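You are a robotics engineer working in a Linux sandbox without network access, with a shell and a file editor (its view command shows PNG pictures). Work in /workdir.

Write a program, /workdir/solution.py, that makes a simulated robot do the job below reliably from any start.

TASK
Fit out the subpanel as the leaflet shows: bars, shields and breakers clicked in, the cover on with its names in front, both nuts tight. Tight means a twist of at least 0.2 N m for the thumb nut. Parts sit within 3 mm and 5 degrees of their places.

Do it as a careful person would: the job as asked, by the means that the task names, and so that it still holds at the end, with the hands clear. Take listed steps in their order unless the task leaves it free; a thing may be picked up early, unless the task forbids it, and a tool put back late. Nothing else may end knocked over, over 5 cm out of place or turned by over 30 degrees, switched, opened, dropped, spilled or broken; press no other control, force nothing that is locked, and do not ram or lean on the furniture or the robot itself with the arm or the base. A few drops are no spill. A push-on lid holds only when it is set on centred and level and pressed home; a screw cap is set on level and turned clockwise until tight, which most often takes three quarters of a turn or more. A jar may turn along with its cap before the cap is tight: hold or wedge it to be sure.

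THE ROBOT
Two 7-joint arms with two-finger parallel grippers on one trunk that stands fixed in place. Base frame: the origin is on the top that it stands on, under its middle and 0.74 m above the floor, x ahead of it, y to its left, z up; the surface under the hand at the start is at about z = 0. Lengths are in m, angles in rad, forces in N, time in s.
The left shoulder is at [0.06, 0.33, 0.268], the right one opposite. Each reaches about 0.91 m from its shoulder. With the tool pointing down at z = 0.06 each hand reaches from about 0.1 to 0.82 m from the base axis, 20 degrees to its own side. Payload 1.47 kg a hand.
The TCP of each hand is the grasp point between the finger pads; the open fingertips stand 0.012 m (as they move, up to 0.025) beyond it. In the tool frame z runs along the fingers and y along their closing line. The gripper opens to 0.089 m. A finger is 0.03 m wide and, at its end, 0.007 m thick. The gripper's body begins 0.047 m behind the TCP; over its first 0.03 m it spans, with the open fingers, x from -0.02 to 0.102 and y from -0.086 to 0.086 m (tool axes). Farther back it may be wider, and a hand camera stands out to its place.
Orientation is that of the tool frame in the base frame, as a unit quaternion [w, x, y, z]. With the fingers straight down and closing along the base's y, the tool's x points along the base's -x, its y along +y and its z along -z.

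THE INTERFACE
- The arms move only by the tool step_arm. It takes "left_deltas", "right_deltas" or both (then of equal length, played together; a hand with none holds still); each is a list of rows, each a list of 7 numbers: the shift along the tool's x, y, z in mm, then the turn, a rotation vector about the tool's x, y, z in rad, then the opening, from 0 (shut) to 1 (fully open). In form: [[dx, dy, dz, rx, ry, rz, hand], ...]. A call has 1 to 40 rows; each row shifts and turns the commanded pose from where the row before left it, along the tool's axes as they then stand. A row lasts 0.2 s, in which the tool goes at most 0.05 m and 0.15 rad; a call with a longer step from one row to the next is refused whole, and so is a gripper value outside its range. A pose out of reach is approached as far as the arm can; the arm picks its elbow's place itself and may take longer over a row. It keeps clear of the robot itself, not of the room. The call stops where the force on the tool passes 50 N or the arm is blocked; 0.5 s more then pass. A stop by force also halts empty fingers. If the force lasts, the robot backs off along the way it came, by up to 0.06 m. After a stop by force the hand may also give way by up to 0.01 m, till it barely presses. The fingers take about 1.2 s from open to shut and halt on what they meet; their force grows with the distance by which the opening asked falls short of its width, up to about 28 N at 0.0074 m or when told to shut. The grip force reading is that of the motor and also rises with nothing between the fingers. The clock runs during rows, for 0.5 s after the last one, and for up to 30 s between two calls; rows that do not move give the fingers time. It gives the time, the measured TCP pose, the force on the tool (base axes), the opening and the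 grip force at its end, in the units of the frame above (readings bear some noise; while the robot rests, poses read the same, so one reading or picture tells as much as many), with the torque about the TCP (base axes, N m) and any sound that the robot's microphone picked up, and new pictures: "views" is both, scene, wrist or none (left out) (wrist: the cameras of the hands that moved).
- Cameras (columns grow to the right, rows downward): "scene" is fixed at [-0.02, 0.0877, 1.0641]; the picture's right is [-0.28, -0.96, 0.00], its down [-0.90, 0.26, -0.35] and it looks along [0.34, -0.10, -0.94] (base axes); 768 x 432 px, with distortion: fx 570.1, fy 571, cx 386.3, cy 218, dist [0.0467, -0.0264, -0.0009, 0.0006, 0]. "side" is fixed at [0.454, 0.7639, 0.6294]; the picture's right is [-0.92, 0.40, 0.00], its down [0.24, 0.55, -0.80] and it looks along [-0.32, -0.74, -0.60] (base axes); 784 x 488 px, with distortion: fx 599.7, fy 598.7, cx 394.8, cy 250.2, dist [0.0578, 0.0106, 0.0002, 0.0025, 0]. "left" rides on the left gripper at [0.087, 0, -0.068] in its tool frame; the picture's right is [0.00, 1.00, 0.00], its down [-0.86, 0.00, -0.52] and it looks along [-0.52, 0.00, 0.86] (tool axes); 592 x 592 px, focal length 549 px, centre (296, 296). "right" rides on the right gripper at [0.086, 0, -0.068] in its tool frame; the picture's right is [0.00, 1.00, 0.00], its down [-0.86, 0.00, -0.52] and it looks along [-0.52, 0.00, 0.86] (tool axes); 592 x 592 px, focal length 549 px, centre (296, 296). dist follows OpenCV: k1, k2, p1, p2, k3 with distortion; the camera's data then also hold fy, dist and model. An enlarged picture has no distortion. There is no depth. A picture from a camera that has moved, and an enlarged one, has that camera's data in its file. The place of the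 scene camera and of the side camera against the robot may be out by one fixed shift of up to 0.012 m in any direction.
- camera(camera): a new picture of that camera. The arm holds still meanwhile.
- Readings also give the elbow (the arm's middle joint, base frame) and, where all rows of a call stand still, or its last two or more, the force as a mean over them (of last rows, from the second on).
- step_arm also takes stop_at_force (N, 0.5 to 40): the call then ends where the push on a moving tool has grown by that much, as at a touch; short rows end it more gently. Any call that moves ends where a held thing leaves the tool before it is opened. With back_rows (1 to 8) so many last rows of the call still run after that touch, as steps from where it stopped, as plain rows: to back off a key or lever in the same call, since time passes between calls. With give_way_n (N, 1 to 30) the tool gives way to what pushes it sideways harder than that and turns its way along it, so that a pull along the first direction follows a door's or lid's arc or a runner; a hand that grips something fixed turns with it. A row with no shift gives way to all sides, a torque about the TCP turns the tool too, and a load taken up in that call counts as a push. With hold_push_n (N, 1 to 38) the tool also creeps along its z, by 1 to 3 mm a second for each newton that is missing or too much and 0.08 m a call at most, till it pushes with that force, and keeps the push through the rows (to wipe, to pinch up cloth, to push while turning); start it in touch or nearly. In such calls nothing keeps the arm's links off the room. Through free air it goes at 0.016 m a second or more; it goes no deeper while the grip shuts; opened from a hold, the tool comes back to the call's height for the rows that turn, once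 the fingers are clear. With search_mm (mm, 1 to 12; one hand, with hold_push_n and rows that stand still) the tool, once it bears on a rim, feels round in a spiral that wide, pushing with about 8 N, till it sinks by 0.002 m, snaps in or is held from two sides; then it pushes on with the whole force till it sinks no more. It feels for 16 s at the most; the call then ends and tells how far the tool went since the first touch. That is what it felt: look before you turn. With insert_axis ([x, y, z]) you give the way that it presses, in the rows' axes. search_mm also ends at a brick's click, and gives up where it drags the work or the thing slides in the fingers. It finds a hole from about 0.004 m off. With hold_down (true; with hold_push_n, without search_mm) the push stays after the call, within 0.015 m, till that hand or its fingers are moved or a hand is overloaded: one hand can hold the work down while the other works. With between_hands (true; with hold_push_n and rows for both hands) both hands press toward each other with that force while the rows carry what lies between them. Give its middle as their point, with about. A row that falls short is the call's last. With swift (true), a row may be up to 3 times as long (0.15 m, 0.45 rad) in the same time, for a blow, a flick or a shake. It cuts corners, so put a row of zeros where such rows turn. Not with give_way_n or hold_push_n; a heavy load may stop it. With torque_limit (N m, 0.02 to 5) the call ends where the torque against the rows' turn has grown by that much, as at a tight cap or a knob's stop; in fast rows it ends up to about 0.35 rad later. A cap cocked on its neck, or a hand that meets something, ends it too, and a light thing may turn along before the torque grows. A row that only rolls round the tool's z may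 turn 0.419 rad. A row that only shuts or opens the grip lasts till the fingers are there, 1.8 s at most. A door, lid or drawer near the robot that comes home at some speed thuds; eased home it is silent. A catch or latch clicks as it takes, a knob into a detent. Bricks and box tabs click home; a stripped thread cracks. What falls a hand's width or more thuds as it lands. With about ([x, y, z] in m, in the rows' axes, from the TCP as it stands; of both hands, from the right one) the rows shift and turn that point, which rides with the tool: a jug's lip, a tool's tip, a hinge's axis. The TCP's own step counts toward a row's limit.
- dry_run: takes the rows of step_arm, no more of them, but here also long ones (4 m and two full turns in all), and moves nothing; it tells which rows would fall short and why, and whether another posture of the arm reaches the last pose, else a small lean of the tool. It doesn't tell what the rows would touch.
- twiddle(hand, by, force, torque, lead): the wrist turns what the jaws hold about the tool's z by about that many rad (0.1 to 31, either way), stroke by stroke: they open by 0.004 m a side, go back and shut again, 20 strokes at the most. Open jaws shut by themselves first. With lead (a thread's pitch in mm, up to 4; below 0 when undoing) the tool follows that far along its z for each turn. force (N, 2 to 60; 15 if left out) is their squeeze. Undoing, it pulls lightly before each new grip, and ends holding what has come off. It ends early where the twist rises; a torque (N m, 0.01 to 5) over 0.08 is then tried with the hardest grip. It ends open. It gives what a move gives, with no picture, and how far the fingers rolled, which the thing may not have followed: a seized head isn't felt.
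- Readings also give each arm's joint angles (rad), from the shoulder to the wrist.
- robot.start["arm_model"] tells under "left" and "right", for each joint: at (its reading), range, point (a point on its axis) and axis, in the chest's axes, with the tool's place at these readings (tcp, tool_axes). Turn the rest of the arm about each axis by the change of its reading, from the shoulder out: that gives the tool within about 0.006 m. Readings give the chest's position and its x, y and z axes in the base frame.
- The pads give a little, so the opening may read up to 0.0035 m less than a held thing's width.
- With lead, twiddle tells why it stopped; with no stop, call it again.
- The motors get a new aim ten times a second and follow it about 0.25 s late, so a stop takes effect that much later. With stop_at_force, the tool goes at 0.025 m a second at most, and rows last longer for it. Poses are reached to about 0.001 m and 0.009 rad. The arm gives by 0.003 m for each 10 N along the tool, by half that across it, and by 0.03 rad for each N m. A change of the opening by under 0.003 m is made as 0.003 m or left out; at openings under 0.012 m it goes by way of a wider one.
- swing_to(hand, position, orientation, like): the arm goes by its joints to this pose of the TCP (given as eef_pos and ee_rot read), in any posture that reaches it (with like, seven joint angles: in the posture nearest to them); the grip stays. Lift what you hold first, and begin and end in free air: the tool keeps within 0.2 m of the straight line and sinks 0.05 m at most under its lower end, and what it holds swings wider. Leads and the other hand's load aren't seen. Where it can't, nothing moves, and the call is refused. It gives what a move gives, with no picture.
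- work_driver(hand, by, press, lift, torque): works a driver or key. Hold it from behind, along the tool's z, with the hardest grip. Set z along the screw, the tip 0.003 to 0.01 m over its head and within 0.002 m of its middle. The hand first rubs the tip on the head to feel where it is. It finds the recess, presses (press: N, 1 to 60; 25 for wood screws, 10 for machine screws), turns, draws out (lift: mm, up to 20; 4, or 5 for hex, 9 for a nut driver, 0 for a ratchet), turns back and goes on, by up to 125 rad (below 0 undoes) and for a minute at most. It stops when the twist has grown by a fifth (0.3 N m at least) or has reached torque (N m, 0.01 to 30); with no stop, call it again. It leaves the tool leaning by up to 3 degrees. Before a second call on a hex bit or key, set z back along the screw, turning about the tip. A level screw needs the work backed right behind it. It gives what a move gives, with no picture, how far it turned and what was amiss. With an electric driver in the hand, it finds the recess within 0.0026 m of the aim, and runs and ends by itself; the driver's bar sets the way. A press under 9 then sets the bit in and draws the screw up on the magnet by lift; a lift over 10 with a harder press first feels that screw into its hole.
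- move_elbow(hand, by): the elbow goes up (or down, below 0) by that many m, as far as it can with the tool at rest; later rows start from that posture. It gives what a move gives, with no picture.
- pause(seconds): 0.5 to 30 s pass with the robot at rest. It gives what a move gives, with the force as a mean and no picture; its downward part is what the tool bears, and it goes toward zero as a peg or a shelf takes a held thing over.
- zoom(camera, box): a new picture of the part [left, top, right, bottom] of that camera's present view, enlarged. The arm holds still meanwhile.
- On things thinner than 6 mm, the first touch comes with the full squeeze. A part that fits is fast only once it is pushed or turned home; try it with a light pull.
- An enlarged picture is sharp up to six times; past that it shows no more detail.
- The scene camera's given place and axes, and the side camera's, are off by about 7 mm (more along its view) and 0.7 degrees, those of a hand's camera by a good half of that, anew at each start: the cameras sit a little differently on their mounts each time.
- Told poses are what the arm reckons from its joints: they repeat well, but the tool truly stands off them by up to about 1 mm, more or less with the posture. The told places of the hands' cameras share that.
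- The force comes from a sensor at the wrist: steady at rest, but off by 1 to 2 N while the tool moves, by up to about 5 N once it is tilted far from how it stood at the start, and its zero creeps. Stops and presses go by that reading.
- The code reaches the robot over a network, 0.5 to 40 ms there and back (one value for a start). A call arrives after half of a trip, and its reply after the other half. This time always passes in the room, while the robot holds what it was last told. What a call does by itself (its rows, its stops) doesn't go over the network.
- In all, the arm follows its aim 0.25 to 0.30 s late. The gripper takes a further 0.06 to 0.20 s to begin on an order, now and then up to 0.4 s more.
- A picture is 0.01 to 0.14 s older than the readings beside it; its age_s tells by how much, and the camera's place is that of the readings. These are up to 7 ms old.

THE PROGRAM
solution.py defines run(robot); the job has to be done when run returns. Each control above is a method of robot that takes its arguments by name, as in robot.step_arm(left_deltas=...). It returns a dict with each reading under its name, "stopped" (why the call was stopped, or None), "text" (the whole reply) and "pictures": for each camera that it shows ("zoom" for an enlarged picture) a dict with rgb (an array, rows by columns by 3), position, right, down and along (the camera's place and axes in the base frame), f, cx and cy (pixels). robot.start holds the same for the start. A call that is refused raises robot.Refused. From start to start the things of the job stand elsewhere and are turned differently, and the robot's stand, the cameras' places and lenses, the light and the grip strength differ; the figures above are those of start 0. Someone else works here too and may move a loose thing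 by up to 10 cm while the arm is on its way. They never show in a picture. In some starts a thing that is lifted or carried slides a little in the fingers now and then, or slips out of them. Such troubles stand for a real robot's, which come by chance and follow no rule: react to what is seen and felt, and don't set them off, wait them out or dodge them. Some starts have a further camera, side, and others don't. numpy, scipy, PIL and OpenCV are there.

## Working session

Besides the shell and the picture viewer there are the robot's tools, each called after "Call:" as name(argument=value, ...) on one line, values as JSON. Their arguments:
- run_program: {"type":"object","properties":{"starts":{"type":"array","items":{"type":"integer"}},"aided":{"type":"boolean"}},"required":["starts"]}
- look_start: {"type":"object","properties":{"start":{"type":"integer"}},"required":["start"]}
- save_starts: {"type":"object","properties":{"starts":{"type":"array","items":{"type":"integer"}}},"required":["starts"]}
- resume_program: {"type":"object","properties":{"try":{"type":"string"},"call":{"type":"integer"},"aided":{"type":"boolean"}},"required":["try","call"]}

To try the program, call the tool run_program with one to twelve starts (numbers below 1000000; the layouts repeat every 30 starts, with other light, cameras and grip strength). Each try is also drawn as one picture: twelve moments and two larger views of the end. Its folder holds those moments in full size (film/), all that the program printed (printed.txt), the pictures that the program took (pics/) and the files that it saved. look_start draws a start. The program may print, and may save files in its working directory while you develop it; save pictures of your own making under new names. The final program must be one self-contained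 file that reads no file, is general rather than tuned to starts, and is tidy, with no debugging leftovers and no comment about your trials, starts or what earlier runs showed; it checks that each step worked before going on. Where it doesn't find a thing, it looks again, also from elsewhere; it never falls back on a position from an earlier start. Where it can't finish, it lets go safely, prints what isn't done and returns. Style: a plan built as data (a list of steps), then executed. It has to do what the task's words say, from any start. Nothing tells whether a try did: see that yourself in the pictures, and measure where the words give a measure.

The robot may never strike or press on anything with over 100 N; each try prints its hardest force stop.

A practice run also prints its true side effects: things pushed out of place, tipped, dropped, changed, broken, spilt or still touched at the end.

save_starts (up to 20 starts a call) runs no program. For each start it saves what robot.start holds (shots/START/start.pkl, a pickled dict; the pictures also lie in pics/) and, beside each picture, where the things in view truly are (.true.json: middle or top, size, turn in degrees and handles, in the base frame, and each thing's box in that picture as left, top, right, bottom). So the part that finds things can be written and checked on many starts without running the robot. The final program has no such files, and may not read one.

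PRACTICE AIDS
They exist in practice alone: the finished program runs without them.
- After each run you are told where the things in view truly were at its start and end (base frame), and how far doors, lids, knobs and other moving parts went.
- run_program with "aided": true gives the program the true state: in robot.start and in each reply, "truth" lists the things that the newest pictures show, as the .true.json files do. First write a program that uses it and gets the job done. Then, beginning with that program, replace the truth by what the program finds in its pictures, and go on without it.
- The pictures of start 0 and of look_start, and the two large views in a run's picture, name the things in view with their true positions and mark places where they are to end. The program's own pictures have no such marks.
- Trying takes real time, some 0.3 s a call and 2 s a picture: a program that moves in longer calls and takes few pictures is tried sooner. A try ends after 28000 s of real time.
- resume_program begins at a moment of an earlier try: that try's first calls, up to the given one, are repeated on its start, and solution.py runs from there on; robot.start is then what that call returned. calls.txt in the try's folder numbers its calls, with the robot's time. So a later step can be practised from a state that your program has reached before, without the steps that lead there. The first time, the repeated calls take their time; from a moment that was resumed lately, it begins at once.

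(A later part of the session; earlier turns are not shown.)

View /tmp/m.png

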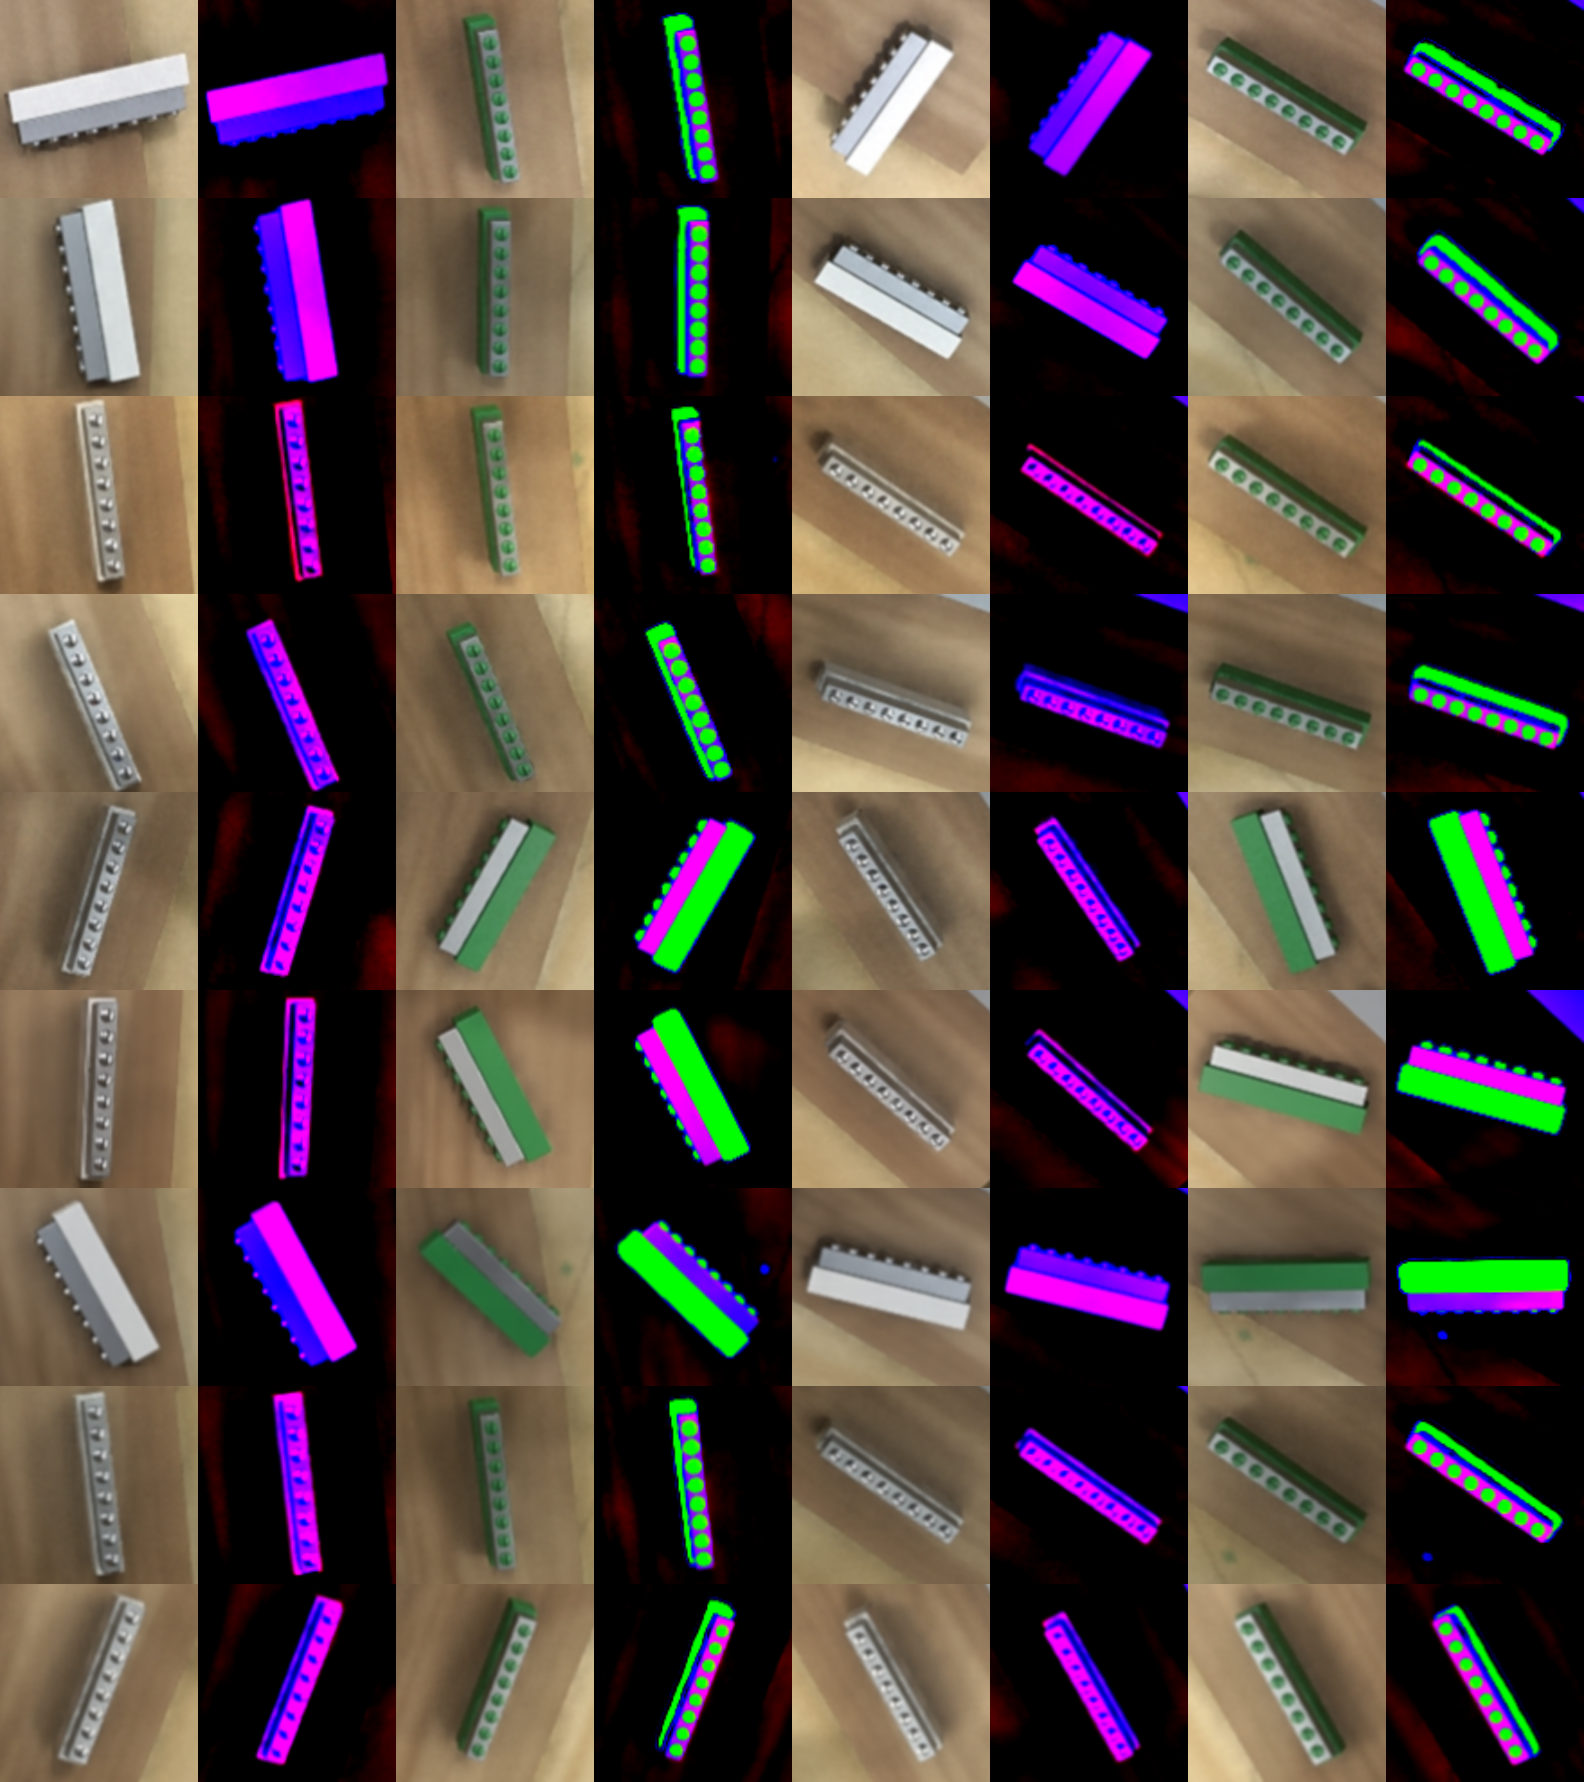

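```bash
cd /workdir/runs; f=020_start12/log.txt; n=$(grep -n "!! ground" $f | head -1 | cut -d: -f1); sed -n "$((n-12)),$((n+34))p" $f | cut -c1-170 | sed 's/ q\[.*\]//; s/ M\[[^]]*\]//'; echo ....; n=$(grep -n "!! nut" $f | head -1 | cut -d: -f1); sed -n "$((n-8)),$((n+3))p" $f | cut -c1-330; echo ....;  f=020_start5/log.txt; n=$(grep -n "!! shield" $f | head -1 | cut -d: -f1); sed -n "$((n-12)),$((n+14))p" $f | sed 's/ q\[[^]]*\]//; s/ M\[[^]]*\]//' | cut -c1-260
```

```text
  #58 step_ r t129.2 p[424.1   0.3  57.9] F[-0.2, 0.0, -0.1] o14.5/0.0  
  #59 step_ r t130.6 p[432.6  -8.5 127.2] F[0.0, 0.1, -0.2] o14.5/0.0  
== ground bar in the green socket cpu 35
  #60 step_ r t133.4 p[333.4   3.9 147.8] F[0.0, -0.1, -0.1] o14.5/0.0  
  #61 swing r t137.1 p[ 170.7 -699.7  230. ] F[-0.1, 0.0, 0.0] o14.5/0.0 {'hand': 'right'} 
  take left ground bar [230. 356.  18.] w 70 dir [ 0.    0.26 -0.97] cpu 36
  #62 step_ l t138.2 p[169.8 699.4 229.7] F[0.1, -0.5, 0.0] o76.8/0.0  
  #63 swing l t140.3 p[250.7 355.   98.2] F[0.3, 0.0, -0.2] o76.8/0.1 {'hand': 'left'} 
  #64 camera {'camera': 'left'} 
   fit ground bar [-0.4  -1.02  2.46] [ 0.11 -0.17 -0.14] 0.80/0.67 ERR [-0.4 -0.2  0.7] tilt 0/0
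  #65 step_ l t141.2 p[243.5 355.2  77.3] F[-0.4, -0.3, -0.5] o76.8/0.0  
  #66 step_ l t144.1 p[236.4 355.1  43.7] F[0.1, -0.3, 0.6] o77.1/0.5 {'stop_at_force': 8} {'stopped': 
!! ground bar in the green socket: the left arm was stopped (stopped in row 12 (left hand): the force on the tool changed by as much as was asked; the commanded pose now 
  #67 step_ l t146.0 p[236.4 354.9 169.8] F[0.0, 0.1, -0.3] o76.8/0.1  
  take left ground bar [230. 355.  21.] w 70 dir [ 0.    0.5  -0.87] cpu 37
  #68 step_ l t148.3 p[268.1 354.6  94.9] F[0.6, 0.0, -0.5] o76.8/0.0  
  #69 camera {'camera': 'left'} 
   fit ground bar [-0.36  3.16 -0.19] [-0.03 -0.01 -0.12] -0.04/0.14 ERR [11.2 71.9  0.5] tilt 0/0
!! ground bar in the green socket: the ground bar is not where it was
  #70 step_ l t149.7 p[267.3 354.9 171.2] F[-0.6, 0.5, -0.1] o76.8/0.1  
  #71 step_ l t150.9 p[267.2 354.8 171.3] F[0.0, 0.2, -0.1] o88.7/0.1  
  #72 swing l t153.5 p[233.8 324.6 327.6] F[-0.1, -0.3, -0.2] o88.7/0.2 {'hand': 'left'} 
  #73 camera {'camera': 'left'} 
  #74 swing l t157.2 p[247.3 379.1 327.8] F[0.0, 0.0, 0.0] o88.7/0.1 {'hand': 'left'} 
  #75 camera {'camera': 'left'} 
   sightings ground bar 2.1s 0.79/0.73 [217 286  19] | 0.78/0.73 [217 286  19] | 0.45/0.43 [202 619   9]
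   found ground bar [217.1 285.9  19. ] ERR [-0.9 -0.1 -1. ] tilt 0/0
  #76 swing l t162.5 p[169.6 700.1 229.6] F[0.1, -0.2, -0.3] o88.7/0.1 {'hand': 'left'} 
  take right ground bar [217. 286.  19.] w 70 dir [ 0.    0.26 -0.97] cpu 41
  #77 step_ r t164.8 p[ 170.5 -699.8  230. ] F[-0.1, -0.2, 0.1] o76.8/0.2  
  #78 swing r t167.6 p[ 369.8 -206.4  259.6] F[0.0, -0.2, -0.2] o76.8/0.0 {'hand': 'right'} 
  #79 swing r t169.9 p[237.6 286.   99.6] F[-0.1, -0.2, -0.1] o76.8/0.0 {'hand': 'right'} 
  #80 camera {'camera': 'right'} 
   fit ground bar [-0.16  1.01  1.24] [ 0.12 -0.06  0.2 ] 0.75/0.53 ERR [-1.1  0.9  0.2] tilt 0/1
  #81 step_ r t171.0 p[231.2 286.2  76.7] F[0.1, -0.3, -0.2] o76.8/0.0  
  #82 step_ r t173.9 p[220.3 286.7  32.3] F[-0.1, -0.4, -0.3] o76.8/0.0 {'stop_at_force': 8} 
  #83 step_ r t175.3 p[220.3 286.7  32.3] F[0.0, -0.5, 0.2] o69.9/26.9  
  #84 step_ r t176.8 p[220.4 286.6 102.6] F[-0.1, -0.5, -0.6] o69.9/27.4  
  set_down
  #85 swing r t181.5 p[273.6 -37.4 113.7] F[-0.1, -0.1, -0.3] o69.9/27.1 {'hand': 'right'} 
  #86 step_ r t182.6 p[182.  -77.5  93.7] F[-0.2, -0.3, -0.3] o69.9/26.6  
  #87 step_ r t186.2 p[182.  -76.9  36.2] F[-0.2, -0.2, -0.3] o69.9/26.4 {'stop_at_force': 8} 
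  #88 step_ r t191.0 p[182.4 -76.2  23.6] F[0.0, -0.4, 0.5] o69.9/26.4 {'stop_at_force': 4} {'stopped': 'stopped
  #89 step_ r t192.2 p[182.3 -76.3  23.6] F[-0.2, -0.2, -0.1] o76.8/0.0  
  #90 step_ r t193.6 p[190.3 -61.3  90.9] F[0.0, -0.3, -0.1] o76.8/0.1  
  #91 camera {'camera': 'right'} 
   fit ground bar [0.27 0.46 0.19] [-0.24  0.52  0.11] 0.78/0.65 ERR [-0.   0.4  0.7] tilt 0/0
....
  #344 step_ l t718.2 p[372.  -39.5 290.2] F[-0.5, -0.3, -0.4] M[0.03, -0.07, 0.0] o33.1/0.1 q[ 0.68 -0.07  0.18  1.96  0.01  1.14 -0.01]  
  #345 swing l t720.5 p[ 226.9 -308.3  107.9] F[-0.5, 0.2, -0.1] M[-0.02, -0.08, 0.0] o33.1/0.0 q[1.21 0.85 0.07 1.14 0.15 1.23 1.2 ] {'hand': 'left'} 
  #346 camera {'camera': 'left'} 
   fit thumb nut [-0.25 -1.58  1.74] [-0.02 -0.28  0.08] 0.80/0.63 ERR [ 0.3 -0.6  0.9] tilt 0/0
  #347 step_ l t721.5 p[ 222.1 -309.1   85.2] F[-0.5, 0.0, -0.6] M[0.0, -0.06, -0.03] o33.1/0.1 q[1.22 0.86 0.07 1.19 0.15 1.16 1.19]  
  #348 step_ l t724.5 p[ 211.1 -309.1   42. ] F[-0.2, 0.0, -0.4] M[0.0, -0.03, -0.01] o33.1/0.0 q[1.23 0.91 0.07 1.22 0.15 1.08 1.2 ] {'stop_at_force': 8} 
  #349 step_ l t725.9 p[ 212.1 -309.1   43.1] F[0.9, 0.1, 1.9] M[-0.01, 0.01, -0.01] o26.7/27.8 q[1.22 0.91 0.08 1.22 0.16 1.08 1.2 ]  
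  #350 step_ l t727.4 p[ 211.6 -308.8  103.1] F[0.0, -0.1, -0.5] M[0.01, 0.0, -0.02] o26.7/28.3 q[1.19 0.84 0.13 1.18 0.11 1.2  1.24]  {'left hand out of reach, approached as far as the arm can': 'row 5 (row 5: the arm would meet the other arm; short by 0.01 m and 0.0 rad)'}
!! nut 1 tight: the left hand fell short
  #351 step_ l t728.2 p[ 211.7 -309.   102.8] F[0.1, 0.1, -0.6] M[-0.02, 0.02, -0.01] o26.7/27.9 q[1.19 0.84 0.13 1.18 0.11 1.2  1.24]  {'left hand out of reach, approached as far as the arm can': 'row 1 (row 1: the arm would meet the other arm; short by 0.017 m and 0.0 rad)'}
  #352 swing l t730.8 p[ 359.8 -114.6  163.9] F[0.4, -0.3, 0.0] M[0.04, 0.04, -0.01] o26.7/27.4 q[ 1.03  0.44 -0.02  1.62 -0.06  1.29 -0.29] {'hand': 'left'} 
  #353 camera {'camera': 'left'} 
....
  #130 step_ l t295.6 p[ 206.7 -233.4   39.7] F[-0.3, 0.0, -0.4] o30.1/0.1 {'stop_at_force': 8} 
  #131 step_ l t297.0 p[ 206.9 -233.4   39.8] F[0.1, -0.1, -0.2] o22.1/28.1  
  #132 step_ l t298.6 p[ 206.2 -234.   109.5] F[-0.1, 0.2, -0.8] o22.1/27.7  
  #133 swing l t300.4 p[222.4  -4.8 124.8] F[-0.1, -0.1, -0.2] o22.1/27.9 {'hand': 'left'} 
  #134 camera {'camera': 'left'} 
   fit lug shield [-0.22  0.14  1.52] [-0.34  0.   -0.01] 0.97/0.90 ERR [-0.1  0.1 -1.1] tilt 0/0
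   fit lug shield [-0.23  0.08  1.62] [-0.34  0.   -0.  ] 0.97/0.91 ERR [-0.1  0.1 -1. ] tilt 0/0
   fit box [-0.45  0.42  0.27] [ 0.02  0.08 -0.15] 0.76/0.78 ERR [-0.5 -0.4  0.5] tilt 0/0
  #135 step_ l t301.7 p[222.1  -4.4 118.5] F[-0.1, 0.2, -0.6] o22.1/27.5  
  #136 step_ l t304.9 p[221.7  -4.   69. ] F[0.0, 0.0, -0.5] o22.1/27.6 {'stop_at_force': 8} 
  #137 step_ l t307.4 p[221.4  -4.9  65.1] F[-0.1, 0.2, -0.4] o22.1/27.7 {'stop_at_force': 5} {'stopped': 'stopped in row 10 (left hand): touch'}
  #138 step_ l t310.1 p[221.5  -4.6  58.4] F[0.4, -0.4, 0.0] o22.1/27.8 {'hold_push_n': 10, 'search_mm': 4} {'stopped': 'stopped in row 10 (left hand): it sank and bears again, or is held from two sides', 'the left tool went since the first touch': '[0.0, 0.00
!! shield on lug 2: the lug shield does not go into its seat
  #139 step_ l t311.9 p[221.7  -4.7 169.7] F[0.0, -0.1, -0.3] o22.1/28.2  
  #140 step_ l t313.2 p[222.4  -5.6 122.8] F[-0.2, -0.1, -0.2] o22.1/27.5  
  #141 camera {'camera': 'left'} 
   fit lug shield [ 0.87  1.18 -0.32] [ 7.55 -3.76 -0.01] 0.93/0.93 ERR [ 0.2  1.  -1.6] tilt 9/8
   fit lug shield [ 0.91  1.26 -0.36] [ 7.72 -3.85 -0.01] 0.94/0.93 ERR [ 0.2  1.  -1.6] tilt 9/9
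   fit box [-0.11  0.06 -0.55] [ 0.07  0.04 -0.06] 0.83/0.78 ERR [-0.6 -0.3 -0. ] tilt 0/0
  #142 step_ l t314.5 p[224.3  -2.1 118.3] F[0.0, -0.1, -0.4] o22.1/28.0  
  #143 step_ l t317.7 p[223.8  -2.4  67.7] F[-0.1, 0.1, -0.4] o22.1/28.2 {'stop_at_force': 8} 
  #144 step_ l t320.3 p[224.1  -2.6  63.5] F[-0.1, 0.2, -0.3] o22.1/27.3 {'stop_at_force': 5} {'stopped': 'stopped in row 10 (left hand): touch'}
  #145 step_ l t323.0 p[224.2  -1.4  52.1] F[-0.4, 0.0, 1.0] o22.1/28.1 {'hold_push_n': 10, 'search_mm': 4} {'stopped': 'stopped in row 10 (left hand): it sank and bears again, or is held from two sides', 'the left tool went since the first touch': '[0.0002, 0
  #146 step_ l t325.6 p[224.4  -1.5  51.8] F[-1.5, 1.3, 11.0] o22.1/28.2 {'hold_push_n': 11.186164552344216} 
  #147 step_ l t327.4 p[224.5  -1.5  52. ] F[-0.6, 0.7, 2.2] o22.1/27.8 {'hold_push_n': 1.5} 
  #148 step_ l t328.3 p[224.4  -1.3  51.3] F[0.2, 0.3, 0.2] o30.1/0.0  
  #149 step_ l t329.7 p[236.1  22.4 115.4] F[-0.3, -0.1, -0.5] o30.1/0.2  
```

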